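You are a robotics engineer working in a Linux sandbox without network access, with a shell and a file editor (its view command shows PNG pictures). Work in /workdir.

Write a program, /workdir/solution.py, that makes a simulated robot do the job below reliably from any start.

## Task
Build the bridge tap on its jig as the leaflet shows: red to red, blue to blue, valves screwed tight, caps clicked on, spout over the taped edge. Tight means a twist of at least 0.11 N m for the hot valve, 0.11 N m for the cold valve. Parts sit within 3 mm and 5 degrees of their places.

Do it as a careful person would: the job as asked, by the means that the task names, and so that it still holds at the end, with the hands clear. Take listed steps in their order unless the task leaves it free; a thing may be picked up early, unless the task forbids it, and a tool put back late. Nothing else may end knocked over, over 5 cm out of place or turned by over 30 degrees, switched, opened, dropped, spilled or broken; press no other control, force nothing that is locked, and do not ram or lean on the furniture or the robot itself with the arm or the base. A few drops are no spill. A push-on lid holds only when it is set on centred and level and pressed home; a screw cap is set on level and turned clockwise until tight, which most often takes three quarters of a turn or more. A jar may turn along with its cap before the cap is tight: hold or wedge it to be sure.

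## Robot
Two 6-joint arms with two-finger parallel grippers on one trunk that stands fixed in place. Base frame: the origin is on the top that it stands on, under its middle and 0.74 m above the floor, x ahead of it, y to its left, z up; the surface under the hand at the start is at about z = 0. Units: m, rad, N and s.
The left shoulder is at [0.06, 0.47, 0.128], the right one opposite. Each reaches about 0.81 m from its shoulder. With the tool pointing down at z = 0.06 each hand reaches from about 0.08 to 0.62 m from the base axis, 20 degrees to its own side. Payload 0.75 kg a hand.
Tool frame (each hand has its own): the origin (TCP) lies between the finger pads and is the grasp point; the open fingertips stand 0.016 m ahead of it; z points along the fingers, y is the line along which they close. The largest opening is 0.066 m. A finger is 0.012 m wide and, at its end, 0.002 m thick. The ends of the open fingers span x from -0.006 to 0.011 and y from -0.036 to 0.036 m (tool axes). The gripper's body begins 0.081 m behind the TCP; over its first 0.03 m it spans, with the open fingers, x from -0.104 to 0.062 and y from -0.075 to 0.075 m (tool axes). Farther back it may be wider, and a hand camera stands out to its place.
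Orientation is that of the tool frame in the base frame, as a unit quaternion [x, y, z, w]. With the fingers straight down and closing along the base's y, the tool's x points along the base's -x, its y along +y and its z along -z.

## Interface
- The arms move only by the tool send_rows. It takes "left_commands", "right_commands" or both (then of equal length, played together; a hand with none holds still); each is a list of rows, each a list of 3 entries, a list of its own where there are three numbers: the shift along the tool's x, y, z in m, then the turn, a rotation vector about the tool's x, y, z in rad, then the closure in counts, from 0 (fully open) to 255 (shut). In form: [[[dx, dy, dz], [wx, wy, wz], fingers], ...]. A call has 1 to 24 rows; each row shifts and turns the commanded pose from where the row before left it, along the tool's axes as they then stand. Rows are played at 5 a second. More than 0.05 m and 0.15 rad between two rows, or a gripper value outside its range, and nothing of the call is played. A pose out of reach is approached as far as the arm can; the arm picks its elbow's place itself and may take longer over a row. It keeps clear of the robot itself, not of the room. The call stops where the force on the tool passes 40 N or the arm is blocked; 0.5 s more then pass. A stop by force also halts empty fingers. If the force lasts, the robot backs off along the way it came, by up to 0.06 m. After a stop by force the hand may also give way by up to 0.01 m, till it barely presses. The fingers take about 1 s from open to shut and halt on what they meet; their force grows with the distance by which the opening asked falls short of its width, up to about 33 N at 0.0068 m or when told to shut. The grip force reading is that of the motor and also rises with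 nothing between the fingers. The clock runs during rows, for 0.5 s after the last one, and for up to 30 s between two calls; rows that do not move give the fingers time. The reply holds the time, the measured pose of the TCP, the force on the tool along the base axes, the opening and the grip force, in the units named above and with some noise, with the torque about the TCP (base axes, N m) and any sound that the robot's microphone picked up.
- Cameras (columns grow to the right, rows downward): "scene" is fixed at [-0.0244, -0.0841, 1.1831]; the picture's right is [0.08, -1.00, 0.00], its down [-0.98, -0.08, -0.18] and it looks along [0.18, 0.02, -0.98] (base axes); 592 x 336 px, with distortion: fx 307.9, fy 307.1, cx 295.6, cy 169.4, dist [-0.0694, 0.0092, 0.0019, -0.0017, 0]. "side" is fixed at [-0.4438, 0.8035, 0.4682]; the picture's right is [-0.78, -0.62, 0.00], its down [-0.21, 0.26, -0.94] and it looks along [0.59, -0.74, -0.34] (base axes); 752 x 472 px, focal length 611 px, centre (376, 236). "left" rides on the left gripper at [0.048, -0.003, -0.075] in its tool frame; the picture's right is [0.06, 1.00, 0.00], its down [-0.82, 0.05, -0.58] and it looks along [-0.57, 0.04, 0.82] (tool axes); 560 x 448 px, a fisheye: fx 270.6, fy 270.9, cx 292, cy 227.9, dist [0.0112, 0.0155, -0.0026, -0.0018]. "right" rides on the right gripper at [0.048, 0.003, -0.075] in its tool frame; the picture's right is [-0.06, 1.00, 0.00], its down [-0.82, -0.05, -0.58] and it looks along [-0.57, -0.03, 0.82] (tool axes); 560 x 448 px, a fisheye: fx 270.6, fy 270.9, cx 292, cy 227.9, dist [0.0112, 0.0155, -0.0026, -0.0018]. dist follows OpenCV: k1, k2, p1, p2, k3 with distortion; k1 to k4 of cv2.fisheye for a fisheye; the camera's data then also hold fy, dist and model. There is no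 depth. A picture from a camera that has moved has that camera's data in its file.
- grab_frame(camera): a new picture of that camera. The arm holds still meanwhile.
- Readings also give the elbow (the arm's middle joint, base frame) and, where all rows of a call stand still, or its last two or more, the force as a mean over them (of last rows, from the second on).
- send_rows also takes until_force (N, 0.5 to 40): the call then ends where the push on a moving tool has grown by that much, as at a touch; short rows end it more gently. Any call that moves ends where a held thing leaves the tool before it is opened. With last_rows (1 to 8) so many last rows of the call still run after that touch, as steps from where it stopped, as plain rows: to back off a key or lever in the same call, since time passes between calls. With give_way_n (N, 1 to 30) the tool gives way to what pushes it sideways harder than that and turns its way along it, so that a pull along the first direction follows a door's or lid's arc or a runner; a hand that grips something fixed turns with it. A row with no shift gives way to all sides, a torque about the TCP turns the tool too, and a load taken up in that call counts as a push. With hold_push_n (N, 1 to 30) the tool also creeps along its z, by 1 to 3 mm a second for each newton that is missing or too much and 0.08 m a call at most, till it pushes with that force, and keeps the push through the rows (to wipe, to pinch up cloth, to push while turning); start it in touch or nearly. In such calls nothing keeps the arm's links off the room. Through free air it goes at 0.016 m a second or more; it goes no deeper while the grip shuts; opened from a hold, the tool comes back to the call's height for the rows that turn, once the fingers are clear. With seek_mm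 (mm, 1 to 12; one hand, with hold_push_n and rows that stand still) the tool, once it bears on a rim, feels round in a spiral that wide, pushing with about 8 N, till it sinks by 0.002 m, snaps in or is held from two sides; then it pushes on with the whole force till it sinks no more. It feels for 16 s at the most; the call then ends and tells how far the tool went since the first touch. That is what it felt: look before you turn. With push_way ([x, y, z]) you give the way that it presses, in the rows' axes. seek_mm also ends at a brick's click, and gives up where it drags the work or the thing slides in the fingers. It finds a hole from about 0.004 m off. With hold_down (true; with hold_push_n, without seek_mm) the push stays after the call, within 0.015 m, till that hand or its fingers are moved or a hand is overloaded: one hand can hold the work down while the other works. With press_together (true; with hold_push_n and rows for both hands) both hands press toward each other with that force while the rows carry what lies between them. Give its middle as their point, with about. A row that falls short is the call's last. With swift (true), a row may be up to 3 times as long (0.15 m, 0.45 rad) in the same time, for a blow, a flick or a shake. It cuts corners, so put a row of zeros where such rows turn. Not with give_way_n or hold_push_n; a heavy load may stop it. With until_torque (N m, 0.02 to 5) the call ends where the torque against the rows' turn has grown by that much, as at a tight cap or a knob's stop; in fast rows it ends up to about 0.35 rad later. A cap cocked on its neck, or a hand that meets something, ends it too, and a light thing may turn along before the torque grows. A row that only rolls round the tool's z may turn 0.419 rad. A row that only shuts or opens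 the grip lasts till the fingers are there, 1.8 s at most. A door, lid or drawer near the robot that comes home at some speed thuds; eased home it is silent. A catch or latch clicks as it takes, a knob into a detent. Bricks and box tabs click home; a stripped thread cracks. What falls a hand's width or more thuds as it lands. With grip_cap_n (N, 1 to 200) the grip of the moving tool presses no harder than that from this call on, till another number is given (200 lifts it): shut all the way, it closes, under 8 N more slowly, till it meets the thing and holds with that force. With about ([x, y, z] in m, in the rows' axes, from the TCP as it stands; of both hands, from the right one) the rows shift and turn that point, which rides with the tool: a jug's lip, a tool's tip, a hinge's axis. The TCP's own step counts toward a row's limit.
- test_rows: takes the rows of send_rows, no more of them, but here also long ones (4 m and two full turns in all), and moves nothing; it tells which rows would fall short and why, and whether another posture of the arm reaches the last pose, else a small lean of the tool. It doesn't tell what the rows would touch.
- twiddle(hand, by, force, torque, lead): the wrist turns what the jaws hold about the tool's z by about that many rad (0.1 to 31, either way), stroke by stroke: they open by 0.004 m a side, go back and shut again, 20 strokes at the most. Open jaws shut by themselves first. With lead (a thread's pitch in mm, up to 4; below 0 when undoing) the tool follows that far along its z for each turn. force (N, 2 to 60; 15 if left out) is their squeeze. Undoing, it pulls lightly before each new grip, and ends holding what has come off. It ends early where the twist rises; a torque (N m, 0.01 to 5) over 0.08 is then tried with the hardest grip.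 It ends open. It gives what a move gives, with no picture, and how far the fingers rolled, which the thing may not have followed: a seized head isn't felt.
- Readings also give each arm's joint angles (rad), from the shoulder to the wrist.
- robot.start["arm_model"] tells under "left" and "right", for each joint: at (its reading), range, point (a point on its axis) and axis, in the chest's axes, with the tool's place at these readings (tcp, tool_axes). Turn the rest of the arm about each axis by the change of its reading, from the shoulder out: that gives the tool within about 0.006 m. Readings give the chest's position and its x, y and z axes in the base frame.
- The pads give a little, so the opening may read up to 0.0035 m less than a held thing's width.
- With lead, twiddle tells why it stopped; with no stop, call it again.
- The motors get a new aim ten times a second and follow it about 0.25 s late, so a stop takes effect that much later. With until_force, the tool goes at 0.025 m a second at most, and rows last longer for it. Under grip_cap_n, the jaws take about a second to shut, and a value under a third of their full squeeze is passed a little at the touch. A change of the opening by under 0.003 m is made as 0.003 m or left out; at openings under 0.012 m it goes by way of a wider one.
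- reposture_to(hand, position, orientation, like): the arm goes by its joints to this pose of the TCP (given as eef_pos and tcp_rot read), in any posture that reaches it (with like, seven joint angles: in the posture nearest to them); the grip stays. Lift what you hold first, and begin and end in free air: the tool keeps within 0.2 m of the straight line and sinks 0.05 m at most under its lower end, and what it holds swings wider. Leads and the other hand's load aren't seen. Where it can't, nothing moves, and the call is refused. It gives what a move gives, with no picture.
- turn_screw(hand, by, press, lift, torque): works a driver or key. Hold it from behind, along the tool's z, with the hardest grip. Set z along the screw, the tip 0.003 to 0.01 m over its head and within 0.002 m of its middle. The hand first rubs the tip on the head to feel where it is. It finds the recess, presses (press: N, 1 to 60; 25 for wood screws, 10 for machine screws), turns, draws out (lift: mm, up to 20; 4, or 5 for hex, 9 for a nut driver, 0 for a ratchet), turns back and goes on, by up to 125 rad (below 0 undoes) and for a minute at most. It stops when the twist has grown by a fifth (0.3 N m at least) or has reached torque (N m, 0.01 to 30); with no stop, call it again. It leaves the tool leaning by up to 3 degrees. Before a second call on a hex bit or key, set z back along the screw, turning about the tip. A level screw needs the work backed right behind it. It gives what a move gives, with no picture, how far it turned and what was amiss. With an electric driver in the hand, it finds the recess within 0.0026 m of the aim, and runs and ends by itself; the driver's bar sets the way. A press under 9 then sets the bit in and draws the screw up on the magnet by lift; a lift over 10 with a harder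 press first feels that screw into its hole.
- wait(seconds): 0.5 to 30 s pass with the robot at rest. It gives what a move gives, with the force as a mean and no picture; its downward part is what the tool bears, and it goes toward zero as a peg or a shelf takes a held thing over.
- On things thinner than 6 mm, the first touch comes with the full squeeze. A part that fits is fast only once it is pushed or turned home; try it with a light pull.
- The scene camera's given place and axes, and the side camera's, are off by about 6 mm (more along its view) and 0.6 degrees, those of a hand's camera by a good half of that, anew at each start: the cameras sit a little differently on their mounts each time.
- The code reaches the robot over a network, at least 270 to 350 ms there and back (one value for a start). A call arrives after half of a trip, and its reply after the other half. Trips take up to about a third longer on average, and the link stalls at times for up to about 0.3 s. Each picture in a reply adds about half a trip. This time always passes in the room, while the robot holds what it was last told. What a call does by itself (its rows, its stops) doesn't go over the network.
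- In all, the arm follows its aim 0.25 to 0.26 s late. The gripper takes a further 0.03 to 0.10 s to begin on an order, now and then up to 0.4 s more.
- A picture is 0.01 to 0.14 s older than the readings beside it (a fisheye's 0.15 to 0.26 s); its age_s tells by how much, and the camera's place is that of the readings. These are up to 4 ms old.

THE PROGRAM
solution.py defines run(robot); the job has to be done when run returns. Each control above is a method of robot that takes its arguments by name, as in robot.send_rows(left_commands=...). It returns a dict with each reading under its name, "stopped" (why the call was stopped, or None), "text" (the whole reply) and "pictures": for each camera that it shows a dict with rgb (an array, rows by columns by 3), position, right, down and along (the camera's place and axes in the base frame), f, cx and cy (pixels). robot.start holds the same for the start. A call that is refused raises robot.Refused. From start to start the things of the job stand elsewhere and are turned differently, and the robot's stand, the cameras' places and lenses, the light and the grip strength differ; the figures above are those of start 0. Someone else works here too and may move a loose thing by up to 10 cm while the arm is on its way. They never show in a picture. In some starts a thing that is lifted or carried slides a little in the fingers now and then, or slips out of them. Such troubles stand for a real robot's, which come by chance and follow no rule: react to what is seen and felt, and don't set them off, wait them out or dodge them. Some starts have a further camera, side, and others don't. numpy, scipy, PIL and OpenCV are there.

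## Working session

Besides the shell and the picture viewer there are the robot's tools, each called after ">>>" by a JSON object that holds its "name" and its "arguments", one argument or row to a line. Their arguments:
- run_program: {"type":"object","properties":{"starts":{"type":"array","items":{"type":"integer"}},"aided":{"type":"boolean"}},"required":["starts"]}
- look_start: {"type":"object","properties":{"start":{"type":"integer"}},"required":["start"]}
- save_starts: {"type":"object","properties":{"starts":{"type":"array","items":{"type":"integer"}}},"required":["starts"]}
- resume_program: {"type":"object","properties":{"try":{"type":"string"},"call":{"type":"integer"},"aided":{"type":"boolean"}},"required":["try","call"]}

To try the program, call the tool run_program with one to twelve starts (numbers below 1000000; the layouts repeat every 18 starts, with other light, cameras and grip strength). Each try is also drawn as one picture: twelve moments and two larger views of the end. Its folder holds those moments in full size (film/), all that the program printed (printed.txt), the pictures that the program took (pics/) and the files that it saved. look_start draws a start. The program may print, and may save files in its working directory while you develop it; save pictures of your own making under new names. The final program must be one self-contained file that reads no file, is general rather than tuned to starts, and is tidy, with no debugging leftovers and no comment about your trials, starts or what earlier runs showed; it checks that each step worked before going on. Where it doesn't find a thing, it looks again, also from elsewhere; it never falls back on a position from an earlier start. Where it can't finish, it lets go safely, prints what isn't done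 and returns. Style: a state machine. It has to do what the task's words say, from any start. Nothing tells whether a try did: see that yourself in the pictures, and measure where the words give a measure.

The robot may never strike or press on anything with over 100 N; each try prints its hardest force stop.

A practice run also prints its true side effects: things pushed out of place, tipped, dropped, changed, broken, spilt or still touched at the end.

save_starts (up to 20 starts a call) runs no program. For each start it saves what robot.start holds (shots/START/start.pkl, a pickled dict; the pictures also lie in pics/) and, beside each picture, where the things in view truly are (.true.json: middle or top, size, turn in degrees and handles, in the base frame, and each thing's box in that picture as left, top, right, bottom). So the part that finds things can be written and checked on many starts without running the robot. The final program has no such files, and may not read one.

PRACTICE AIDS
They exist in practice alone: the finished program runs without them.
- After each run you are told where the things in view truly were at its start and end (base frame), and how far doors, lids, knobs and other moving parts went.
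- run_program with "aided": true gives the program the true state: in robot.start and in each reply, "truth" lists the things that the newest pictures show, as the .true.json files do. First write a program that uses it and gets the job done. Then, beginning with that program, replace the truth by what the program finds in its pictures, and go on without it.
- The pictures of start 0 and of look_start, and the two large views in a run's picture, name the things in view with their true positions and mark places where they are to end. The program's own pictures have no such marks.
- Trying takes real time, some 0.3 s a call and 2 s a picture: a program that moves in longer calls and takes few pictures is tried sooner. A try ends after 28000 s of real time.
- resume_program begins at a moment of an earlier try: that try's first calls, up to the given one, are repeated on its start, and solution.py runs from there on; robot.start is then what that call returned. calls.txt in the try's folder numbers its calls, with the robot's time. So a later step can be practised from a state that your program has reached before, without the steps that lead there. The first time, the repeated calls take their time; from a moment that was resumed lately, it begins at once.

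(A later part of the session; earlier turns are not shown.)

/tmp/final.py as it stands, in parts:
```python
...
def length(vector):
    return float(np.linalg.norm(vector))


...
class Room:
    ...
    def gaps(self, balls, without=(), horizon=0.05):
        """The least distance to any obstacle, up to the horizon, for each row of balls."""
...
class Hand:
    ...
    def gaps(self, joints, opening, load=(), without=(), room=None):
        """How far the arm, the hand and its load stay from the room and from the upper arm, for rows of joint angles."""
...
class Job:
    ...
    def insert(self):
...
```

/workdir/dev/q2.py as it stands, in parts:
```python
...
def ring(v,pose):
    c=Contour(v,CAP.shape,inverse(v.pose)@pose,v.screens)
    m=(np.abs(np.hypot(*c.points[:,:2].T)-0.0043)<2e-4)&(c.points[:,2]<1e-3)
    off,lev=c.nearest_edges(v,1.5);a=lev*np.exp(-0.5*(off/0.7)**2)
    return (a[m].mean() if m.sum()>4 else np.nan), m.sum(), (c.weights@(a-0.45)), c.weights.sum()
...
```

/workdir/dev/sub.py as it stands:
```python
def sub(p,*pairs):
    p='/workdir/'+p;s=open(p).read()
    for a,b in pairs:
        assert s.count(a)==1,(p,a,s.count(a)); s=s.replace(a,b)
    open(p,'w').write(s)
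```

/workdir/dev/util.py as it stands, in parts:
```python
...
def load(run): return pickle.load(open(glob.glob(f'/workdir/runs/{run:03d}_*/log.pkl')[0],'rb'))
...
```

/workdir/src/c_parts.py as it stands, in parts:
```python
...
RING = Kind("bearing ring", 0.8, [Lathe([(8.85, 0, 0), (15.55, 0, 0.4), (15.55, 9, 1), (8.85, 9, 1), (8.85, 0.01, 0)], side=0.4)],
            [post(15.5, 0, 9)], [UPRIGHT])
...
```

```bash
cd /workdir && grep -n "" runs/022_start88/trace.txt | sed -n 22,60p | cut -c1-190; cat src/j_find.py
```

```text
22:  #48 view at [ 531.5 -448.2  306.5] 238 spots 6 kinds 0.9 s
23:  #48 SEEN index cap blue [ 267.  -416.2    7. ] lean 0 merit 1.16 kept sure true 3 mm blue index cap tilt 0
24:  #48 SEEN index cap red [ 397.5 -421.2    7. ] lean 0 merit 1.15 kept sure true 3 mm red index cap tilt 0
25:[48 t=138] search:base flange (red)
26:  #51 view at [ 66.7 111.4 286.5] 130 spots 6 kinds 0.2 s
27:[51 t=147] search:base flange (red)
28:  #53 view at [472.3 -95.6 294.4] 129 spots 6 kinds 2.9 s
29:  #53 SEEN valve blue [507.8 -72.3  10.1] lean 91 merit 1.11 kept sure true 3 mm cold valve tilt 90
30:  #53 SEEN base flange None [479.1  30.7   8.1] lean 0 merit 0.95 kept sure true 3 mm base flange tilt 0
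31:  #53 SEEN valve red [ 370.2 -162.1    9.2] lean 92 merit 0.79 ignored  true 3 mm hot valve tilt 90
32:[53 t=153] search:base flange (red)
33:  #56 view at [272.1 484.  307.3] 101 spots 6 kinds 0.4 s
34:[56 t=165] search:base flange (red)
35:  #59 view at [ 29.2 320.1 309.7] 68 spots 6 kinds 0.3 s
36:[59 t=172] search:base flange (red)
37:  #64 view at [  -9.4 -155.9  305.5] 68 spots 6 kinds 0.4 s
38:  #64 SEEN cross handle None [ 249.2 -177.1    8.1] lean 0 merit 1.07 kept sure true 1 mm cross handle tilt 0
39:[64 t=188] search:base flange (red)
40:  #66 view at [ 202.  -449.7  308.5] 46 spots 6 kinds 0.3 s
41:[66 t=194] search:base flange (red)
42:  #70 view at [536.2 268.7 305.8] 31 spots 6 kinds 0.7 s
43:  #70 SEEN valve shroud None [491.1 109.2  11.4] lean 0 merit 0.65 kept  true 1 mm valve shroud tilt 0
44:[70 t=207] search:base flange (red)
45:  #75 view at [ 595.8 -381.1  300.3] 35 spots 6 kinds 0.0 s
46:[75 t=223] search:base flange (red)
47:  #80 view at [634.6 435.6 300.7] 27 spots 6 kinds 0.2 s
48:[80 t=240] search:base flange (red)
49:  #82 view at [580.3 214.9 296.1] 6 spots 6 kinds 0.3 s
50:  #82 SEEN valve shroud None [490.8 109.2  11.5] lean 0 merit 0.62 ignored  true 1 mm valve shroud tilt 0
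51:[82 t=243] search:base flange (red)
52:  #84 view at [198.7 113.1 310.4] 20 spots 6 kinds 0.3 s
53:  #84 SEEN valve shroud None [490.7 110.6  11.5] lean 0 merit 1.21 kept sure true 2 mm valve shroud tilt 0
54:[84 t=249] search:base flange (red)
55:  #86 view at [582.1 257.9 293.7] 0 spots 6 kinds 0.0 s
56:[86 t=254] search:base flange (red)
57:  #88 view at [531.6 123.  309.9] 7 spots 6 kinds 0.0 s
58:[88 t=258] search:base flange (red)
59:  #90 view at [577.3 201.4 303.3] 0 spots 6 kinds 0.0 s
60:[90 t=261] search:base flange (red)


# ---------------------------------------------------------------- finding things whose place is not known

DOUBTFUL, LIKELY, SURE = 0.5, 0.62, 0.8
BRASS_TINT = 0.1
TABLE_SPOTS = grid((-0.06, 0.66), (-0.56, 0.56), 0.02)


def scan(view, shape, poses, middle, reach, screens=()):
    """Slides a shape over its level from each pose (base frame), by up to the reach; gives scores with poses, best first."""
    back, eye, hits = inverse(view.pose), view.pose[:3, 3], []
    for pose in poses:
        old = apply(pose, middle) - eye
        for score, swung in slide_shape(view, shape, back @ pose, reach * view.focal[0] / length(old), 1, screens):
            new = apply(view.pose @ swung, middle) - eye
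            hits.append((score, frame(new * old[2] / new[2] - old) @ pose))
    return sorted(hits, key=lambda hit: -hit[0])


def find_furniture(view, shape, middle, spots, yaws):
    """The pose of a large thing that stands on the table, and how well it fits."""
    poses = [frame(spot) @ about_z(yaw * DEG) for spot in spots for yaw in yaws]
    near = [pose @ about_z(yaw * DEG) for _, pose in scan(view, shape, poses, middle, 0.09)[:8] for yaw in (-4, -2, 0, 2, 4)]
    fits = [fit_shape(view, shape, inverse(view.pose) @ pose, spread([20, 20, 10], [0.7, 0.7, 4]))
            for _, pose in scan(view, shape, near, middle, 0.025)[:6]]
    fit = max(fits, key=lambda fit: fit.score * min(fit.count / 100, 1))
    pose = view.pose @ fit.pose
    return shift(*pose[:2, 3]) @ about_z(heading(pose)), fit.score


FURNITURE = {
    "jig": (JIG, 0.03 * UP, grid((0.15, 0.45), (-0.3, 0.3), 0.15), range(-16, 17, 8), JIG_PIECES),
    "parts board": (PARTS_BOARD.joined(SPOUT.shape, SPOUT_ON_BOARD), 0.03 * UP, grid((0.2, 0.5), (-0.45, 0.45), 0.15),
                    range(0, 360, 9), PARTS_BOARD_PIECES),
    "leaflet": (LEAFLET, apply(LEAFLET_LEAN, 0.15 * UP), grid((0.4, 0.55), (-0.3, 0.3), 0.15), range(-12, 13, 6), LEAFLET_PIECES)}
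CLEAR_WAY = turn((0, -8 * DEG, 0)) @ UP
VIEW_TURNS = np.array([tool_pose((0, 0, 0), yaw * DEG, tilt * DEG) for yaw in range(0, 360, 20) for tilt in range(-30, 51, 10)])


def in_the_open(room, points, eyes, without):
    """Whether nothing of the room stands between each point and the eye."""
    shares = np.linspace(0.15, 1, 26)[:, None] ** 2
    line = points[..., None, :] + shares * (eyes - points)[..., None, :]
    return room.gaps(np.dstack([line, np.zeros(line.shape[:2])]), without, 0.01) > 0


def viewpoints(hand, point, distance, slant, without):
    """Tool poses from which the camera sees a point past the fingers, at about that slant from above, with their prices."""
    poses = np.vstack([VIEW_TURNS] * 3)
    ways = poses[:, :3, :3] @ CLEAR_WAY
    scales = np.repeat([1.0, 0.82, 1.2], len(VIEW_TURNS))
    eyes = point - distance * scales[:, None] * ways
    poses[:, :3, 3] = eyes - poses[:, :3, :3] @ hand.mount[:3, 3]
    joints = hand.joints_for(poses)
    good = np.nonzero(joint_margin(joints) > 0.06)[0]
    gaps = hand.gaps(joints[good], FULL_OPENING)
    prices = (4 * np.square(np.arccos(-ways[good, 2]) - slant) + 0.5 * (scales[good] != 1) + 3 * np.exp(-gaps / 0.012)
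              + 0.8 * np.linalg.norm((joints[good] - hand.joints) * JOINT_SWEEP, axis=1)
              + 3 * ~in_the_open(hand.room, point, eyes[good], without))
    return [(price, hand, poses[i]) for price, i, gap in zip(prices, good, gaps) if gap > 0.012]


def shown(view, room, spots, without):
    """Which spots a picture shows well enough to find a part there."""
    eye = view.pose[:3, 3]
    ways = spots - eye
    clear = (np.linalg.norm(ways, axis=1) < 0.43) & (unit(ways)[:, 2] < -0.6)
    for offset in grid((-0.02, 0.02), (-0.02, 0.02), 0.04):
        clear &= view.shows(spots + offset)
    clear[clear] = in_the_open(room, spots[clear] + 0.01 * UP, eye, without)
    return clear


def busy_spots(view, spots, height):
    """Those spots over which the picture has the most edges at that height, no two of them close together."""
    pixels = view.pixels_of(spots + height * UP)
    levels = view.sample(cv2.blur(view.sharp, (21, 21)), pixels[None])[0] * view.sees(pixels)
    chosen = []
    for i in np.argsort(-levels)[:np.count_nonzero(levels > 0.15)]:
        if all(length(pixels[i] - pixels[k]) > 26 for k in chosen):
            chosen.append(i)
    return spots[chosen]


def clutter_round(view, shape, pose):
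    """The share of sharp pixels in a band round a shape's outline: a part that was taken for a smaller one has many."""
    outside = np.ones(view.sharp.shape, np.uint8)
    cv2.fillConvexPoly(outside, cv2.convexHull(np.rint(Contour(view, shape, pose).pixels).astype(np.int32)), 0)
    distance = cv2.distanceTransform(outside, cv2.DIST_L2, 3)
    return float(view.sharp[(distance > 3) & (distance < 8)].mean())


def all_round(view, kind, pose):
    """How well the edges agree on all sides of a part, with the weakest third counted anew; a corner of a board fails this."""
    contour = Contour(view, kind.shape, pose, view.screens)
    offsets, level = contour.nearest_edges(view, 1.5)
    x, y = (contour.pixels - view.project(apply(pose, kind.middle))).T
    sectors = (np.arctan2(y, x) // (30 * DEG)).astype(int) % 12
    sums = np.bincount(sectors, level * np.exp(-0.5 * np.square(offsets / 0.7)), 12)
    means = np.sort(sums / np.maximum(np.bincount(sectors, minlength=12), 1))
    return means.mean() + means[:4].mean()


def band_contrast(view, pose):
    """Above 0 where the body has its red and its blue band at the ends where this pose has them."""
    return view.tint(apply(pose, BODY.mark)) - view.tint(apply(pose @ about_z(np.pi), BODY.mark))


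def appraise(view, part, stray):
    """A part fitted anew, with its colour, and with a merit of about 1 where it is plain to see."""
    kind = part.kind
    pose, fit = sight_resting(view, part, stray)
    if kind is CAP and kind.toppled(pose):
        pose, fit = right_way_up(view, Part(kind, pose), fit)
    if fit.count < 20:
        return Part(kind, pose, None, 0.0)
    merit, colour = fit.score / kind.clarity - 0.7 * clutter_round(view, kind.shape, fit.pose), None
    if kind.toppled(pose) and not upside_down(pose):
        merit = merit - 0.1 if kind.symmetry else min(merit, all_round(view, kind, fit.pose))
    if kind is BODY:
        contrast = band_contrast(view, pose)
        merit, pose = merit + 2 * min(abs(contrast), 0.15) - 0.2, pose @ about_z(np.pi * (contrast < 0))
    elif kind.mark is not None:
        tint = view.tint(apply(pose, kind.mark)) - BRASS_TINT * (kind is VALVE)
        merit, colour = merit * min(abs(tint) / 0.12, 1), "red" if tint > 0 else "blue"
    return Part(kind, pose, colour, merit)


def find_parts(view, spots, kinds, lost):
    """The parts that a picture seems to show on these spots, the surest first; the one that was lost may have toppled."""
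    found = []
    for kind, stance in ((kind, stance) for kind in kinds for stance in kind.stances
                         if lost and kind is lost.kind or not kind.toppled(stance)):
        hits = []
        for spot in busy_spots(view, spots, apply(stance, kind.middle)[2]) if len(spots) else ():
            size = view.pixel_size(spot)
            poses = [frame(spot) @ about_z(yaw) @ stance for yaw in kind.headings(stance, max(3 * size, 0.003))]
            hits += scan(view, kind.shape, poses, kind.middle, 24 * size, view.screens)[:2]
        for score, pose in sorted(hits, key=lambda hit: -hit[0])[:10]:
            part = Part(kind, pose)
            if score > 0.6 * kind.clarity and np.linalg.norm((spots - part.middle)[:, :2], axis=1).min() < 0.022:
                found.append(appraise(view, part, 2 * view.pixel_size(part.middle) / MM))
    best = []
    for part in sorted(found, key=lambda part: -part.merit):
        if part.merit > DOUBTFUL and not any(map(part.clashes, best)):
            best.append(part)
    return best


def find_standing_spout(view, board, any_way):
    """The spout on the peg of its board, turned as it is handed out or else any way that fits."""
    peg = frame((board @ SPOUT_ON_BOARD)[:3, 3])
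    poses = [peg @ about_z(yaw * DEG) @ inverse(peg) @ board @ SPOUT_ON_BOARD for yaw in range(0, 360, 10)]
    return max((appraise(view, Part(SPOUT, pose), 3) for pose in poses), key=lambda part: part.merit) if any_way \
        else Part(SPOUT, poses[0])


def resting_spots(hands, levels):
    """Spots that a hand can reach on those levels of the table and the boards."""
    spots = np.vstack([TABLE_SPOTS + level * UP for level in levels])
    reach = np.min([np.linalg.norm((spots - hand.linkage.shoulder)[:, :2], axis=1) for hand in hands], axis=0)
    room = hands[0].room
    loose = ["table", *(owner for owner in room.things if isinstance(owner, Part))]
    below, low, high = (room.gaps(np.column_stack([spots + height * UP, np.zeros(len(spots))])[:, None], loose)
                        for height in (-0.002, 0.01, 0.05))
    return spots[(reach < 0.68) & (np.minimum(low, high) > 0.004) & ((below < 0) | (spots[:, 2] == 0))]
```

```bash
cd /workdir && cat src/c_parts.py
```

```text
# ---------------------------------------------------------------- the things of the job (mm)

PEG_Y = 0.09
BOARD_TOP = 0.03
PARTS_BOARD_TOP = 0.022


def jig_shape():
    solids = [prism(rectangle(0, 0, 120, 300), 1.7, 30, pitch=6, weights=(0.3, 0.2, 0.5), top=rectangle(-0.4, 0, 119, 298.7))]
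    for sign in (1, -1):
        solids.append(prism(rectangle(-45.9, sign * 90, 20, 44.1), 30, 30.1, pitch=3, weights=(0, 0, 1.5)))
        solids.append(Lathe([(7.3, 30, 0), (7.15, 30, 1), (7.15, 77.5, 0.5), (5.25, 80, 0.5), (0, 80, 0)],
                            shift(y=sign * PEG_Y), pitch=3))
    return Shape(solids)


def finger_shape(opening):
    """Both fingers, in the tool's frame."""
    corners = [(8.15, 0, 16), (-1.8, 0, 15.8), (-22.9, 5.4, -48), (19.5, 4.6, -38.4),
               (8.15, 1.85, 16), (-1.8, 1.85, 15.8), (-22.9, 22, -48), (19.5, 23.6, -38.4)]
    return Shape([Block([(x, sign * (y + opening / MM / 2), z) for x, y, z in corners],
                        [(0, 1, 2), (1, 2, 1), (4, 7, 1), (0, 4, 1)], pitch=1.5) for sign in (1, -1)])


JIG = jig_shape()

JIG_PIECES = [box((-60, 60), (-150, 150), (0, 30)), box((-80, 80), (-10, 10), (0, 14)),
              post(7, 30, 80, shift(y=PEG_Y)), post(7, 30, 80, shift(y=-PEG_Y))]
TABLE_PIECES = [box((-1000, 1000), (-1000, 1000), (-500, 0))]
FIXED_PIECES = [box((735, 900), (-1000, 1000), (0, 1000)),
                post(52, 0, 45), post(30, 0, 110), box((-18, 18), (-18, 18), (0, 700), shift(z=0.08) @ about_y(-0.29))]
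FOOT_PIECES = [post(102, -130, -50), box((-60, 60), (-60, 60), (-130, 45)), box((-190, 0), (-105, 105), (-130, -50))]

PARTS_BOARD = Shape([prism(rectangle(0, 0, 190, 140), 1, 22, pitch=6, weights=(0.4, 0.2, 0.6))]
                    + [Lathe([(7.71, 22, 0), (7.7, 22.05, 3), (0, 22.05, 0)], shift(x, -0.01)) for x in (-0.01, -0.065)])
PARTS_BOARD_PIECES = [box((-95, 95), (-70, 70), (0, 22)), post(7, 0, 50, shift(0.055, 0.04))]
SPOUT_ON_BOARD = shift(0.055, 0.04, 0.0225) @ about_z(-90 * DEG) @ about_y(3 * DEG)
LEAFLET_LEAN = about_y(30 * DEG)
LEAFLET = Shape([prism(rectangle(0.2, 0, 0.4, 424), 0, 302.5, LEAFLET_LEAN, pitch=10)])
LEAFLET_PIECES = [box((-4, 30), (-216, 216), (0, 308), LEAFLET_LEAN), box((110, 195), (-216, 216), (0, 180))]


class Kind:
    """A kind of part. Its frame has its origin under the middle of its foot and z along the way that it goes on.

    Its clarity is the share of its edges that a picture shows as a rule; chrome mirrors what is round it.
    Its symmetry is the least turn about z that leaves it the same, in degrees; 0 for a round part.
    Its stances are the ways in which it can rest on the table, the usual one first.
    Its mark is a ring of points on it that are red or blue."""

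    def __init__(self, name, clarity, solids, pieces, stances, symmetry=0, mark=None):
        self.name, self.clarity, self.shape, self.pieces, self.symmetry = name, clarity, Shape(solids), pieces, symmetry * DEG
        self.balls = np.vstack([rim_balls(piece) for piece in pieces])
        self.mark = mark
        self.height = self.balls[:, 2].max()
        self.middle = (self.balls[:, :3].min(0) + self.balls[:, :3].max(0)) / 2
        self.span = np.linalg.norm(self.balls[:, :3] - self.middle, axis=1).max()
        self.stances = [self.resting(stance) for stance in stances]

    def resting(self, attitude):
        """The pose with this attitude that touches the table and has the middle over the origin."""
        return shift(*-apply(attitude, self.middle)[:2], -apply(attitude, self.balls[:, :3])[:, 2].min()) @ attitude

    def headings(self, stance, error):
        """So many turns of a stance about the vertical that one of them is off by no more than the error at the rim."""
        period = min(self.symmetry, np.pi) if abs(stance[2, 2]) > 0.9 else 2 * np.pi
        return np.arange(0, period + 1e-9, 2 * error / self.span)

    def toppled(self, pose):
        return self is not VALVE and lean_of(pose) > 45 * DEG


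def rim_balls(piece):
    """Points along the rims of a round obstacle, as balls of no size."""
    pose, (radius, _, half), _ = piece
    angles = np.arange(0, 360, 45 if radius > 0.012 else 90) * DEG
    points = [(radius * np.cos(a), radius * np.sin(a), z) for z in np.linspace(-half, half, 2 + int(half / 0.02)) for a in angles]
    return np.column_stack([apply(pose, points), np.zeros(len(points))])


def circle(radius, height, pose=np.eye(4)):
    return apply(pose, [(radius * MM * np.cos(a), radius * MM * np.sin(a), height * MM) for a in np.arange(16) * np.pi / 8])


def tube(radius, low, high, pose, **options):
    return Lathe([(0, low, 0), (radius, low, 0), (radius, high, 0), (0, high, 0)], pose, **options)


UPRIGHT, ON_RIM, LYING, OVERTURNED = (about_y(angle * DEG) for angle in (0, 67, 90, 180))
ARMS = [shift(z=0.008) @ about_z(k * 90 * DEG) @ about_y(90 * DEG) for k in range(4)]
PILLARS = [shift(y=PEG_Y), shift(y=-PEG_Y)]
BRIDGE = [shift(z=0.06) @ about_x(sign * 90 * DEG) for sign in (1, -1)]
BEND = [shift(0.0555, 0, 0.127) @ about_y((k + 0.5) * 18 * DEG) @ shift(-0.0553) for k in range(10)]
OUTLET = shift(0.111, 0, 0.127)
HEXAGON = [(11 * np.cos(a), 11 * np.sin(a)) for a in (np.arange(6) + 0.5) * 60 * DEG]

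FLANGE = Kind("base flange", 0.76, [
    Lathe([(8.45, 0, 2), (25, 0, 0.6), (25, 8.7, 0.3), (23.3, 9.8, 0), (19.3, 11.4, 0), (16.45, 11.5, 0.3), (16.45, 16, 1),
           (7.7, 16, 2), (7.7, 1.5, 0), (8.45, 0.01, 0)])],
    [post(25, 0, 10), post(16.5, 10, 16)], [UPRIGHT, OVERTURNED])
BODY = Kind("tap body", 0.7, [
    *[Lathe([(0, 0, 0), (16, 0, 0.6), (16, 4, 0), (14.45, 12, 0), (14.45, 42, 0), (16, 48, 0), (16, 76, 1.5), (16, 88, 1.5),
             (16, 95, 0.6), (8.65, 95, 1.5), (8.65, 75, 0), (0, 75, 0)], pose, pitch=3, side=0.6) for pose in PILLARS],
    *[tube(9, 12, 76, pose, pitch=4, side=0.6) for pose in BRIDGE],
    Lathe([(0, 48, 0), (15.45, 48, 0.5), (15.45, 85, 0.5), (7.8, 85, 1), (7.8, 103, 1), (7.8, 113, 1), (7.8, 120.5, 0),
           (6.3, 122, 1), (0, 122, 0)])],
    [*[post(16, 0, 95, pose) for pose in PILLARS], post(9, -74, 74, BRIDGE[0]), post(15.5, 48, 85), post(8, 85, 122)],
    [UPRIGHT, LYING], 360, circle(15, 82, PILLARS[0]))
VALVE = Kind("valve", 0.66, [
    Lathe([(0, 0, 0), (6, 0, 0.5), (7, 1.1, 0.3), (7, 16, 0), (0, 16, 0)]), prism(HEXAGON, 16, 28, weights=(1, 0.6, 1)),
    Lathe([(0, 28, 0), (8.6, 28, 1), (8.6, 33.6, 1), (3.9, 33.6, 0.5), (3.9, 61.4, 0), (3.3, 62, 1), (0, 62, 0)])],
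    [post(7.5, 0, 16), post(9.5, 16, 34), post(4, 34, 62)], [LYING], mark=circle(8.3, 31))
SHROUD = Kind("valve shroud", 0.72, [
    Lathe([(12.7, 0, 1), (16, 0, 0.8), (16, 15.1, -0.3), (14.3, 19.8, 0), (10.8, 22.8, 0), (4.35, 23, 3), (4.35, 22.5, 0),
           (12.7, 14, 0), (12.7, 0.01, 0)])],
    [post(16, 0, 23)], [UPRIGHT, OVERTURNED, LYING])
HANDLE = Kind("cross handle", 0.54, [
    Lathe([(5.2, 0, 2.5), (9.45, 0, 1), (10.4, 1.7, 0), (10.4, 14.3, 0), (9.45, 16, 1), (4.2, 16, 2.5), (4.2, 1.7, 0),
           (5.2, 0.01, 0)], side=0.5),
    *[Lathe([(0, 8, 0), (3.45, 8, 0), (3.45, 18.6, 0), (5.5, 22.6, 0), (5.5, 26.1, 0), (2.8, 29, 0.3), (0, 29, 0)], pose, 1.5)
      for pose in ARMS]],
    [post(10.5, 0, 16), *[post(4.5, 16, 29, pose) for pose in ARMS]], [UPRIGHT, OVERTURNED], 90)
CAP = Kind("index cap", 0.8, [
    Lathe([(0, 7, 0), (4, 7, 0), (4, 1, 1), (5, 0, 2), (9.35, 0, 1), (9.35, 10.4, 0.5), (6.3, 13.2, 0), (0, 14, 0)], pitch=1.5)],
    [post(9.5, 0, 14)], [UPRIGHT, OVERTURNED, LYING], mark=circle(6.5, 7))
RING = Kind("bearing ring", 0.8, [Lathe([(8.85, 0, 0), (15.55, 0, 0.4), (15.55, 9, 1), (8.85, 9, 1), (8.85, 0.01, 0)], side=0.4)],
            [post(15.5, 0, 9)], [UPRIGHT])
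SPOUT = Kind("spout", 0.7, [
    Lathe([(0, 0, 0), (14.55, 0, 0.7), (14.55, 36, 0.4), (10.5, 43.5, 0.3), (10.5, 127, 0), (0, 127, 0)], pitch=3),
    *[tube(10.5, -8.8, 8.8, pose, pitch=4) for pose in BEND],
    Lathe([(0, -28.5, 0), (11.8, -28.5, 0.7), (11.8, -14.6, 0.5), (10.5, -14.6, 0), (10.5, 0, 0), (0, 0, 0)], OUTLET, 3)],
    [post(14.5, 0, 40), post(10.5, 40, 127), *[post(11, -10, 10, pose) for pose in BEND], post(12, -29, 0, OUTLET)],
    [about_x(90 * DEG), about_x(-90 * DEG)], 360)
SMALL_KINDS = [FLANGE, VALVE, SHROUD, HANDLE, CAP, RING]


class Step:
    """One line of the leaflet: a part and its seat in the jig's frame.

    The part meets what takes it at the entry height above its seat, and slides down to the rest height (mm).
    A valve or cap that has got there may be fast to the body, and is never lifted again."""

    def __init__(self, kind, end, height, entry, rest=0, marked=False, yaw=0):
        self.kind, self.colour = kind, end if marked else None
        self.name = f"{kind.name} ({end})" if end else kind.name
        self.seat = shift(0, {"red": PEG_Y, "blue": -PEG_Y, None: 0}[end], height * MM) @ about_z(yaw * DEG)
        self.entry, self.rest = entry * MM, rest * MM
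        self.fast = self.tight = self.done = False
        self.part, self.troubles, self.moves = None, 0, 0


def leaflet_steps():
    ends = ("red", "blue")
    return [*[Step(FLANGE, end, 30, 50) for end in ends], Step(BODY, None, 46, 34),
            *[Step(VALVE, end, 125, 16, 6, marked=True) for end in ends], *[Step(SHROUD, end, 141, 46) for end in ends],
            *[Step(HANDLE, end, 164, 23) for end in ends], *[Step(CAP, end, 180, 7, 2, marked=True) for end in ends],
            Step(RING, None, 131, 37), Step(SPOUT, None, 140, 28, yaw=180)]


class Part:
    """A part that has been seen, and how plainly. One that is not sure still needs a close look."""

    def __init__(self, kind, pose, colour=None, merit=1.0):
        self.kind, self.pose, self.colour, self.merit, self.sure = kind, pose, colour, merit, False

    @property
    def middle(self):
        return apply(self.pose, self.kind.middle)

    def turned_over(self):
        return Part(self.kind, self.pose @ shift(z=self.kind.height) @ OVERTURNED, self.colour)

    def clashes(self, other):
        """Whether two sightings cannot both be true."""
        small, large = sorted((self, other), key=lambda part: part.kind.span)
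        room = Room()
        room.put(large, large.kind.pieces, large.pose)
        return room.gaps(np.append(small.middle, 0)[None, None])[0] < 0.005 or length(self.middle - other.middle) < 0.018
```

```bash
cd /workdir/dev && for n in 0 5; do (timeout 550 python3 fake.py $n > /tmp/fake$n.txt 2>&1 &) ; done; sleep 100; tail -n 8 /tmp/fake0.txt /tmp/fake5.txt; python3 - <<'E'
import glob,json
for n in (0,3,5):
    T=set()
    for f in glob.glob(f'/workdir/shots/{n}/pics/*.true.json'):
        j=json.load(open(f))
        for t in (j if isinstance(j,list) else j['things']): T.add((t['name'],tuple(t['centre'])))
    print(n,sorted(t[0] for t in T))
E
```

```text
==> /tmp/fake0.txt <==
cpu 31

==> /tmp/fake5.txt <==
cpu 31
0 ['base flange', 'base flange', 'bearing ring', 'blue index cap', 'cold valve', 'cross handle', 'cross handle', 'hot valve', 'leaflet', 'parts board', 'red index cap', 'swan-neck spout', 'tap body', 'valve shroud', 'valve shroud']
3 ['base flange', 'base flange', 'bearing ring', 'blue index cap', 'cold valve', 'cross handle', 'cross handle', 'hot valve', 'leaflet', 'parts board', 'red index cap', 'swan-neck spout', 'tap body', 'valve shroud', 'valve shroud']
5 ['base flange', 'base flange', 'bearing ring', 'blue index cap', 'cold valve', 'cross handle', 'cross handle', 'hot valve', 'leaflet', 'parts board', 'red index cap', 'swan-neck spout', 'tap body', 'valve shroud', 'valve shroud']
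```

```bash
cd /workdir/dev && grep -n "valve\|TROUBLE" /tmp/trace.txt | head -5; timeout 500 python3 fake.py 3 >/dev/null 2>&1; grep -n "SEEN valve \|SEEN tap\|furniture\|TROUBLE" /tmp/trace.txt | cut -c1-200 | head -30; python3 - <<'E'
import glob,json
T={}
for f in glob.glob(f'/workdir/shots/3/pics/*.true.json'):
    j=json.load(open(f))
    for t in (j if isinstance(j,list) else j['things']): T[(t['name'],tuple(t['centre']))]=t
for k,t in T.items(): print(k,t['yaw'])
E
```

```text
19:  #47 SEEN valve shroud None [65.  78.  11.5] lean 0 merit 1.00 kept sure true 0 mm valve shroud tilt 0
22:  #47 SEEN valve blue [181.   65.    9.5] lean 90 merit 1.00 kept sure true 0 mm cold valve tilt 90
25:  #50 SEEN valve shroud None [416.    4.   11.5] lean 0 merit 1.00 kept sure true 0 mm valve shroud tilt 0
26:  #50 SEEN valve red [ 408.  -157.     9.5] lean 90 merit 1.00 kept sure true 0 mm hot valve tilt 90
31:  #52 SEEN valve blue [181.   65.    9.5] lean 90 merit 1.00 ignored  true 0 mm cold valve tilt 90
4:  #4 SEEN tap body None [163. 297.  61.] lean 0 merit 1.00 kept  true 0 mm tap body tilt 0
7:furniture {'jig': (array([302.9,  91.4]), 0), 'parts board': (array([ 386.8, -192.1]), -88), 'leaflet': (array([518.7,  69. ]), 2)}
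9:  #38 SEEN tap body None [163. 297.  61.] lean 0 merit 1.10 kept sure true 0 mm tap body tilt 0
15:  #40 SEEN valve red [119.   16.    9.5] lean 90 merit 1.00 ignored  true 0 mm hot valve tilt 82
20:  #43 SEEN valve shroud None [293.  459.   11.5] lean 0 merit 1.00 kept sure true 0 mm valve shroud tilt 0
26:  #50 SEEN valve shroud None [ 91.  229.   11.5] lean 0 merit 1.00 kept sure true 0 mm valve shroud tilt 0
29:  #54 SEEN valve blue [ 565.  -220.     9.5] lean 90 merit 1.00 kept sure true 0 mm cold valve tilt 90
157:  TROUBLE the part is not to be seen
160:  #193 SEEN valve red [119.   16.    9.5] lean 90 merit 1.00 ignored  true 0 mm hot valve tilt 82
173:  #210 SEEN valve blue [ 565.  -220.     9.5] lean 90 merit 1.00 ignored  true 0 mm cold valve tilt 90
221:  TROUBLE the part is not to be seen
224:  #284 SEEN valve red [119.   16.    9.5] lean 90 merit 1.00 ignored  true 0 mm hot valve tilt 82
237:  #302 SEEN valve blue [ 565.  -220.     9.5] lean 90 merit 1.00 ignored  true 0 mm cold valve tilt 90
252:  #328 SEEN valve blue [ 565.  -220.     9.5] lean 90 merit 1.00 ignored  true 0 mm cold valve tilt 90
284:  TROUBLE the part is not to be seen
287:  #377 SEEN valve red [119.   16.    9.5] lean 90 merit 1.00 ignored  true 0 mm hot valve tilt 82
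302:  #400 SEEN valve blue [ 565.  -220.     9.5] lean 90 merit 1.00 ignored  true 0 mm cold valve tilt 90
317:  #424 SEEN valve blue [ 565.  -220.     9.5] lean 90 merit 1.00 ignored  true 0 mm cold valve tilt 90
355:  TROUBLE the part is not to be seen
358:  #482 SEEN valve red [119.   16.    9.5] lean 90 merit 1.00 ignored  true 0 mm hot valve tilt 82
361:  #484 SEEN valve blue [ 565.  -220.     9.5] lean 90 merit 1.00 ignored  true 0 mm cold valve tilt 90
427:  TROUBLE the part is not to be seen
430:  #598 SEEN valve red [119.   16.    9.5] lean 90 merit 1.00 ignored  true 0 mm hot valve tilt 82
443:  #616 SEEN valve blue [ 565.  -220.     9.5] lean 90 merit 1.00 ignored  true 0 mm cold valve tilt 90
493:  TROUBLE the part is not to be seen
496:  #699 SEEN valve red [119.   16.    9.5] lean 90 merit 1.00 ignored  true 0 mm hot valve tilt 82
499:  #701 SEEN valve blue [ 565.  -220.     9.5] lean 90 merit 1.00 ignored  true 0 mm cold valve tilt 90
561:  TROUBLE the part is not to be seen
('tap body', (0.163, 0.297, 0.061)) 8.0
('base flange', (0.433, 0.072, 0.008)) 41.0
('valve shroud', (0.293, 0.459, 0.012)) 138.0
('cross handle', (0.245, -0.148, 0.008)) 45.0
('base flange', (0.35, 0.369, 0.008)) 18.0
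('valve shroud', (0.091, 0.229, 0.012)) 157.0
('cross handle', (0.059, -0.149, 0.008)) 20.0
('bearing ring', (0.131, -0.007, 0.005)) 8.0
('swan-neck spout', (0.36, -0.239, 0.116)) -88.0
('hot valve', (0.119, 0.016, 0.011)) 110.0
('red index cap', (0.175, -0.056, 0.007)) -157.0
('cold valve', (0.565, -0.22, 0.01)) 95.0
('blue index cap', (0.252, -0.306, 0.007)) 144.0
('parts board', (0.376, -0.183, 0.025)) -87.0
('leaflet', (0.599, 0.083, 0.133)) -88.0
```

```bash
cd /workdir && ls -d runs/*_start3 runs/*_start21 runs/*_start39 runs/*_start57 runs/*_start75; grep -n "def clashes" -A7 src_019/c_parts.py src_015/c_parts.py; for d in runs/*_start21 runs/*_start39 runs/*_start57; do echo $d; cat $d/printed.txt | head -8; grep -n "SEEN valve red\|SEEN bearing" $d/trace.txt 2>/dev/null| cut -c1-170 | head; done; ls shots/3/pics
```

```text
runs/008_start3
runs/012_start21
runs/013_start39
runs/015_start57
src_019/c_parts.py:170:    def clashes(self, other):
src_019/c_parts.py-171-        """Whether two sightings cannot both be true."""
src_019/c_parts.py-172-        small, large = sorted((self, other), key=lambda part: part.kind.span)
src_019/c_parts.py-173-        room = Room()
src_019/c_parts.py-174-        room.put(large, large.kind.pieces, large.pose)
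src_019/c_parts.py-175-        return room.gaps(np.append(small.middle, 0)[None, None])[0] < 0 or length(self.middle - other.middle) < 0.018
--
src_015/c_parts.py:168:    def clashes(self, other):
src_015/c_parts.py-169-        """Whether two sightings cannot both be true."""
src_015/c_parts.py-170-        small, large = sorted((self, other), key=lambda part: part.kind.span)
src_015/c_parts.py-171-        room = Room()
src_015/c_parts.py-172-        room.put(large, large.kind.pieces, large.pose)
src_015/c_parts.py-173-        return room.gaps(np.append(small.middle, 0)[None, None])[0] < 0 or length(self.middle - other.middle) < 0.018
runs/012_start21
valve (red): the valve is not where it was
valve (red): the right arm cannot go straight to its goal
valve (red): the right arm cannot go straight to its goal
valve (red): the right arm cannot go straight to its goal
valve (red): the right arm cannot go straight to its goal
runs/013_start39
valve (red): the part is not where it was
valve (red): the part is not where it was
valve (red): the part is not where it was
valve (red): the part is not where it was
valve (red): the part is not where it was
valve (red): the part is not where it was
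Not done: valve (red), valve (blue), valve shroud (red), valve shroud (blue), cross handle (red), cross handle (blue), index cap (red), index cap (blue), bearing ring, spout
runs/015_start57
cross handle (red): the part is not between the fingers
cross handle (blue): the part is not between the fingers
16:  #39 SEEN bearing ring None [129.4  -6.9   4.5] lean 0 merit 0.93 kept sure true 2 mm bearing ring tilt 0
18:  #39 SEEN valve red [116.2  18.2   9.2] lean 90 merit 0.62 kept  true 4 mm hot valve tilt 82
83:  #118 SEEN valve red [116.3  16.6  10.7] lean 85 merit 0.97 ignored  true 3 mm hot valve tilt 82
84:  #118 SEEN valve red [116.2  16.6  10.7] lean 84 merit 0.99 kept sure true 3 mm hot valve tilt 82
85:  #118 SEEN bearing ring None [129.7  -7.3   4.8] lean 0 merit 0.65 ignored  true 1 mm bearing ring tilt 0
000_left.json
000_left.png
000_left.true.json
000_right.json
000_right.png
000_right.true.json
000_scene.json
000_scene.png
000_scene.true.json
000_side.json
000_side.png
000_side.true.jsonls: cannot access 'runs/*_start75': No such file or directory
```

```bash
cd /workdir && python3 - <<'E'
import glob,json,numpy as np
for n in range(18):
    T={}
    for f in glob.glob(f'/workdir/shots/{n}/pics/*.true.json'):
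        j=json.load(open(f))
        for t in (j if isinstance(j,list) else j['things']): T[(t['name'],tuple(t['centre']))]=t
    L=[t for t in T.values() if t['name'] not in('leaflet','parts board')]
    D=sorted((np.hypot(*(np.array(a['centre'])-b['centre'])[:2]),a['name'],b['name']) for i,a in enumerate(L) for b in L[:i])
    print(n,len(L),[(round(d*1e3),a,b) for d,a,b in D[:2]],[(t['name'],t['tilt']) for t in L if t['tilt'] not in (0,90) and t['name']!='swan-neck spout'])
E
```

```text
0 13 [(60, 'blue index cap', 'valve shroud'), (89, 'cold valve', 'cross handle')] []
1 14 [(72, 'blue index cap', 'cross handle'), (80, 'hot valve', 'valve shroud')] []
2 13 [(79, 'blue index cap', 'cross handle'), (85, 'hot valve', 'valve shroud')] []
3 13 [(26, 'hot valve', 'bearing ring'), (66, 'red index cap', 'bearing ring')] [('hot valve', 82)]
4 13 [(98, 'bearing ring', 'base flange'), (98, 'cold valve', 'red index cap')] []
5 13 [(77, 'bearing ring', 'base flange'), (89, 'red index cap', 'cross handle')] []
6 13 [(69, 'bearing ring', 'valve shroud'), (96, 'hot valve', 'base flange')] []
7 13 [(90, 'cold valve', 'bearing ring'), (92, 'hot valve', 'cross handle')] []
8 13 [(64, 'valve shroud', 'valve shroud'), (69, 'blue index cap', 'cross handle')] []
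9 13 [(58, 'blue index cap', 'valve shroud'), (78, 'blue index cap', 'base flange')] []
10 13 [(100, 'cold valve', 'cross handle'), (103, 'cross handle', 'base flange')] []
11 14 [(73, 'blue index cap', 'valve shroud'), (86, 'cold valve', 'valve shroud')] []
12 13 [(60, 'blue index cap', 'red index cap'), (77, 'bearing ring', 'base flange')] []
13 13 [(74, 'cold valve', 'red index cap'), (86, 'hot valve', 'cross handle')] []
14 13 [(79, 'cold valve', 'cross handle'), (106, 'bearing ring', 'valve shroud')] []
15 13 [(67, 'blue index cap', 'cold valve'), (73, 'blue index cap', 'red index cap')] []
16 13 [(80, 'red index cap', 'swan-neck spout'), (82, 'valve shroud', 'base flange')] []
17 13 [(81, 'valve shroud', 'valve shroud'), (93, 'valve shroud', 'base flange')] []
```

```bash
cd /workdir && python3 - <<'E'
import sys;sys.path.insert(0,'dev')
from sub import sub
sub('src/c_parts.py',('''        """Whether two sightings cannot both be true."""
''','''        """Whether two sightings cannot both be true; a part may lie across the flat ring."""
'''),('''        return room.gaps(np.append(small.middle, 0)[None, None])[0] < 0.005 or length(self.middle - other.middle) < 0.018
''','''        gap = room.gaps(np.append(small.middle, 0)[None, None])[0]
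        return gap < (-0.001 if small.kind is RING else 0.005) or length(self.middle - other.middle) < 0.018
'''))
E
dev/mk.sh aided.py; cd dev; for p in "3 1" "2 4" "6 7" "8 9" "10 11" "12 13" "14 15" "16 17"; do for n in $p; do (timeout 200 python3 fake.py $n > /tmp/fake$n.txt 2>&1) & done; wait; done; for n in $(seq 1 17); do echo $n $(sort /tmp/fake$n.txt | uniq -c | head -4); done
```

```text
1 1 Not done: cross handle (blue), index cap (red), index cap (blue), bearing ring, spout 1 cpu 59 6 cross handle (blue): no hand can bring the cross handle to its place 1 cross handle (blue): the part gets no nearer to its place
2 1 Not done: base flange (red), base flange (blue), tap body, valve (red), valve (blue), valve shroud (red), valve shroud (blue), cross handle (red), cross handle (blue), index cap (red), index cap (blue), bearing ring, spout 7 base flange (red): the jig, the parts board or the leaflet is not to be seen 1 cpu 41
3 1 Not done: valve (red), valve (blue), valve shroud (red), valve shroud (blue), cross handle (red), cross handle (blue), index cap (red), index cap (blue), bearing ring, spout 1 cpu 47 7 valve (red): the part is not to be seen
4 1 Not done: base flange (red), base flange (blue), tap body, valve (red), valve (blue), valve shroud (red), valve shroud (blue), cross handle (red), cross handle (blue), index cap (red), index cap (blue), bearing ring, spout 7 base flange (red): the jig, the parts board or the leaflet is not to be seen 1 cpu 44
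5 1 cpu 31
6 1 Not done: base flange (red), base flange (blue), tap body, valve (red), valve (blue), valve shroud (red), valve shroud (blue), cross handle (red), cross handle (blue), index cap (red), index cap (blue), bearing ring, spout 7 base flange (red): the jig, the parts board or the leaflet is not to be seen 1 cpu 42
7 1 Not done: base flange (red), base flange (blue), tap body, valve (red), valve (blue), valve shroud (red), valve shroud (blue), cross handle (red), cross handle (blue), index cap (red), index cap (blue), bearing ring, spout 7 base flange (red): the jig, the parts board or the leaflet is not to be seen 1 cpu 45
8 1 cpu 31
9 1 Not done: base flange (red), base flange (blue), tap body, valve (red), valve (blue), valve shroud (red), valve shroud (blue), cross handle (red), cross handle (blue), index cap (red), index cap (blue), bearing ring, spout 7 base flange (red): the jig, the parts board or the leaflet is not to be seen 1 cpu 40
10 1 cpu 28
11 1 cpu 30
12 1 cpu 25
13 1 Not done: base flange (red), base flange (blue), tap body, valve (red), valve (blue), valve shroud (red), valve shroud (blue), cross handle (red), cross handle (blue), index cap (red), index cap (blue), bearing ring, spout 7 base flange (red): the jig, the parts board or the leaflet is not to be seen 1 cpu 40
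14 1 Not done: base flange (red), base flange (blue), tap body, valve (red), valve (blue), valve shroud (red), valve shroud (blue), cross handle (red), cross handle (blue), index cap (red), index cap (blue), bearing ring, spout 7 base flange (red): the jig, the parts board or the leaflet is not to be seen 1 cpu 41
15 1 cpu 30
16 1 cpu 36
17 1 cpu 26
```

```bash
cd /workdir && cat dev/lib.py dev/util.py | head -80; sed -n 1,40p dev/show.py; python3 - <<'E'
import glob,json
for n in (1,11):
    T={}
    for f in glob.glob(f'/workdir/shots/{n}/pics/*.true.json'):
        j=json.load(open(f))
        for t in (j if isinstance(j,list) else j['things']): T[(t['name'],tuple(t['centre']))]=t
    print(sorted(T))
E
```

```text
import glob as _g
for _f in sorted(_g.glob('/workdir/src/[a-z]_*.py')):
    exec(compile(open(_f).read(),_f,'exec'),globals())
from util import *
import time
np.set_printoptions(precision=3,suppress=True,linewidth=200)
def overlay(view,items,k=3,box=None,gamma=0.8,pad=14):
    cs=[Contour(view,it[0],it[1],it[2] if len(it)>2 else ()) for it in items]
    if box is None:
        a=np.vstack([c.pixels for c in cs]+[np.zeros((0,2))])
        if not len(a): a=np.array([[280,200.]])
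        box=[*(a.min(0)-pad).clip(0).astype(int),*(a.max(0)+pad).astype(int)]
    x0,y0,x1,y1=box
    im=zoom((255*(view.rgb[y0:y1,x0:x1]/255.)**gamma).astype(np.uint8),k)
    for c in cs:
        for p in c.pixels:
            q=((p-[x0,y0]+0.5)*k-0.5)
            cv2.circle(im,(int(round(q[0])),int(round(q[1]))),1 if k>2 else 0,(0,255,0),-1)
    return im
def dark_mask(v):
    g=cv2.GaussianBlur(v.rgb,(0,0),1.5).astype(float);m=(g.max(2)<85)&(g.max(2)-g.min(2)<22)
    m=cv2.morphologyEx(m.astype(np.uint8),cv2.MORPH_OPEN,np.ones((7,7),np.uint8))
    n,lab=cv2.connectedComponents(m);keep=np.unique(lab[-60:][m[-60:]>0])
    m=np.isin(lab,keep)
    v.usable&=cv2.dilate(m.astype(np.uint8),np.ones((7,7),np.uint8))==0
def refine_dims(build,D,obs,free,iters=4,reach=2.0,prior=2.0,verbose=True):
    """obs: list of dict(view,pose,doubt,guess[,screens]); joint Gauss-Newton with poses eliminated"""
    D=np.array(D,float);D0=D.copy()
    for it in range(iters):
        S=build(D);Sd=[]
        for j in free:
            E=D.copy();E[j]+=0.002;Sd.append(build(E))
        H=np.eye(len(free))/prior**2;g=-(D-D0)[free]/prior**2;sc=[]
        for o in obs:
            v=o['view'];f=fit_shape(v,S,o['guess'],o['doubt'],start=o['pose'],reaches=(reach,1.5),screens=o.get('screens',()));o['pose']=X=f.pose;o['fit']=f;sc.append(f.score)
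            eye=inverse(X)[:3,3];rows=S.edges(eye);c=Contour(v,S,X,o.get('screens',()))
            if len(c.points)<12: continue
            idx=[np.abs(rows[:,:3]-p).sum(1).argmin() for p in c.points]
            off,lev=c.nearest_edges(v,reach);seen=apply(X,c.points)
            slope=np.stack([((v.project(seen+1e-5*a)-c.pixels)*c.normals).sum(1)/1e-5 for a in X[:3,:3].T],1)
            Jp=np.hstack([slope,np.cross(c.points,slope)]);Jd=[]
            for s2 in Sd:
                r2=s2.edges(eye)
                Jd.append(((r2[idx,:3]-c.points)*slope).sum(1)/0.002 if len(r2)==len(rows) else np.zeros(len(idx)))
            Jd=np.array(Jd).T
            w=c.weights*lev/(1+(off/(0.5*reach))**2)**2
            P=np.linalg.inv(o['doubt']);st=twist_of(inverse(o['guess'])@X)
            A=(Jp.T*w)@Jp+P;B=(Jp.T*w)@Jd;gp=(Jp.T*w)@off-P@st
            H+=(Jd.T*w)@Jd-B.T@np.linalg.solve(A,B);g+=(Jd.T*w)@off-B.T@np.linalg.solve(A,gp)
        D[free]+=1.4*np.linalg.solve(H,g)
        if verbose and (it in(0,iters-2,iters-1)): print(np.round(D,2).tolist(),'score %.3f'%np.mean(sc))
    if verbose: print(' sd',np.round(np.sqrt(np.diag(np.linalg.inv(H))),2).tolist())
    return D
def V(e):
    p=dict(e['pic']);p['rgb']=cv2.imdecode(np.frombuffer(p['png'],np.uint8),1);v=View(p);v.pose=e.get('pose',v.told);v.entry=e
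    v.screens=[(finger_shape(e['opening']-0.0004),inverse(e['mount']))] if 'mount' in e else []
    return v
import os,json
if os.path.exists('/workdir/my/a.png'): os.remove('/workdir/my/a.png')
def shot_truth(n):
    T={}
    for f in _g.glob(f'/workdir/shots/{n%18}/pics/*.true.json'):
        j=json.load(open(f))
        for t in (j if isinstance(j,list) else j['things']): T[(t['name'],tuple(t['centre']))]=t
    return list(T.values())
import cv2,numpy as np,pickle,glob
def load(run): return pickle.load(open(glob.glob(f'/workdir/runs/{run:03d}_*/log.pkl')[0],'rb'))
def tile(ims,n,name='a'):
    h=max(i.shape[0] for i in ims);w=max(i.shape[1] for i in ims)
    ims=[np.pad(i,((0,h-i.shape[0]),(0,w-i.shape[1]),(0,0))) for i in ims]
    while len(ims)%n: ims.append(np.zeros_like(ims[0]))
    cv2.imwrite(f'/workdir/my/{name}.png',np.vstack([np.hstack(ims[i:i+n]) for i in range(0,len(ims),n)])[:,:,::-1])
def zoom(im,k): return cv2.resize(np.ascontiguousarray(im),None,fx=k,fy=k,interpolation=cv2.INTER_CUBIC)
def project(pic,P,pos=None,R=None):
    if pos is None: pos=np.array(pic['position']);R=np.array([pic['right'],pic['down'],pic['along']]).T
    c=(np.atleast_2d(P)-pos)@R
    m=pic.get('model');fy=pic.get('fy',pic['f'])
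    if m=='fisheye':
        r=np.hypot(c[:,0],c[:,1]);t=np.arctan2(r,c[:,2]);k=pic['dist'];t2=t*t
        s=t*(1+t2*(k[0]+t2*(k[1]+t2*(k[2]+t2*k[3]))))/np.maximum(r,1e-9);x,y=c[:,0]*s,c[:,1]*s
import sys; sys.path.insert(0,'/workdir/dev')
from lib import *
KN={k.name:k for k in PINCHES}
def show(run,s,ns,k=2,full=False,cols=4):
    L=loadrun(run,s)['log'];ims=[]
    for e in L:
        if e['n'] in ns and e['kind']=='pic':
            v=V(e);items=[(KN[f['name']].shape,f['pose']) for f in e['fits'] if f['name'] in KN][:1]
            im=v.rgb.copy() if full or not items else overlay(v,items,k,pad=45)
            im=np.ascontiguousarray(im);cv2.putText(im,f"{s}#{e['n']}",(3,14),0,0.5,(255,255,0),1);ims.append(im)
    return ims
if __name__=='__main__':
    run=int(sys.argv[1]);ims=[];full='full' in sys.argv;cols=next((int(a[1:]) for a in sys.argv if a[0]=='c'),4);k=next((float(a[1:]) for a in sys.argv if a[0]=='k'),2)
    for a in sys.argv[2:]:
        if ':' in a:
            s,ns=a.split(':');ims+=show(run,int(s),[int(n) for n in ns.split(',')],k,full)
    tile(ims,cols)
[('base flange', (0.094, 0.309, 0.008)), ('base flange', (0.11, 0.228, 0.008)), ('bearing ring', (0.015, 0.127, 0.005)), ('blue index cap', (0.139, -0.287, 0.007)), ('cold valve', (0.423, -0.485, 0.01)), ('cross handle', (0.023, -0.287, 0.008)), ('cross handle', (0.169, -0.352, 0.008)), ('hot valve', (0.367, -0.17, 0.01)), ('mug', (0.6, -0.65, 0.048)), ('parts board', (0.33, -0.34, 0.025)), ('red index cap', (0.134, 0.035, 0.007)), ('swan-neck spout', (0.312, -0.395, 0.116)), ('tap body', (0.278, 0.263, 0.061)), ('valve shroud', (0.379, -0.091, 0.012)), ('valve shroud', (0.403, 0.275, 0.012))]
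[('base flange', (0.226, 0.35, 0.008)), ('base flange', (0.478, 0.045, 0.008)), ('bearing ring', (0.225, 0.07, 0.005)), ('blue index cap', (0.12, -0.061, 0.007)), ('cold valve', (0.238, -0.023, 0.01)), ('cross handle', (0.244, -0.213, 0.008)), ('cross handle', (0.298, -0.304, 0.008)), ('hot valve', (0.244, -0.407, 0.01)), ('mug', (0.7, -0.6, 0.048)), ('parts board', (0.437, -0.304, 0.025)), ('red index cap', (0.086, -0.245, 0.007)), ('swan-neck spout', (0.424, -0.361, 0.116)), ('tap body', (0.416, 0.396, 0.061)), ('valve shroud', (0.156, 0.002, 0.012)), ('valve shroud', (0.237, 0.2, 0.012))]
```

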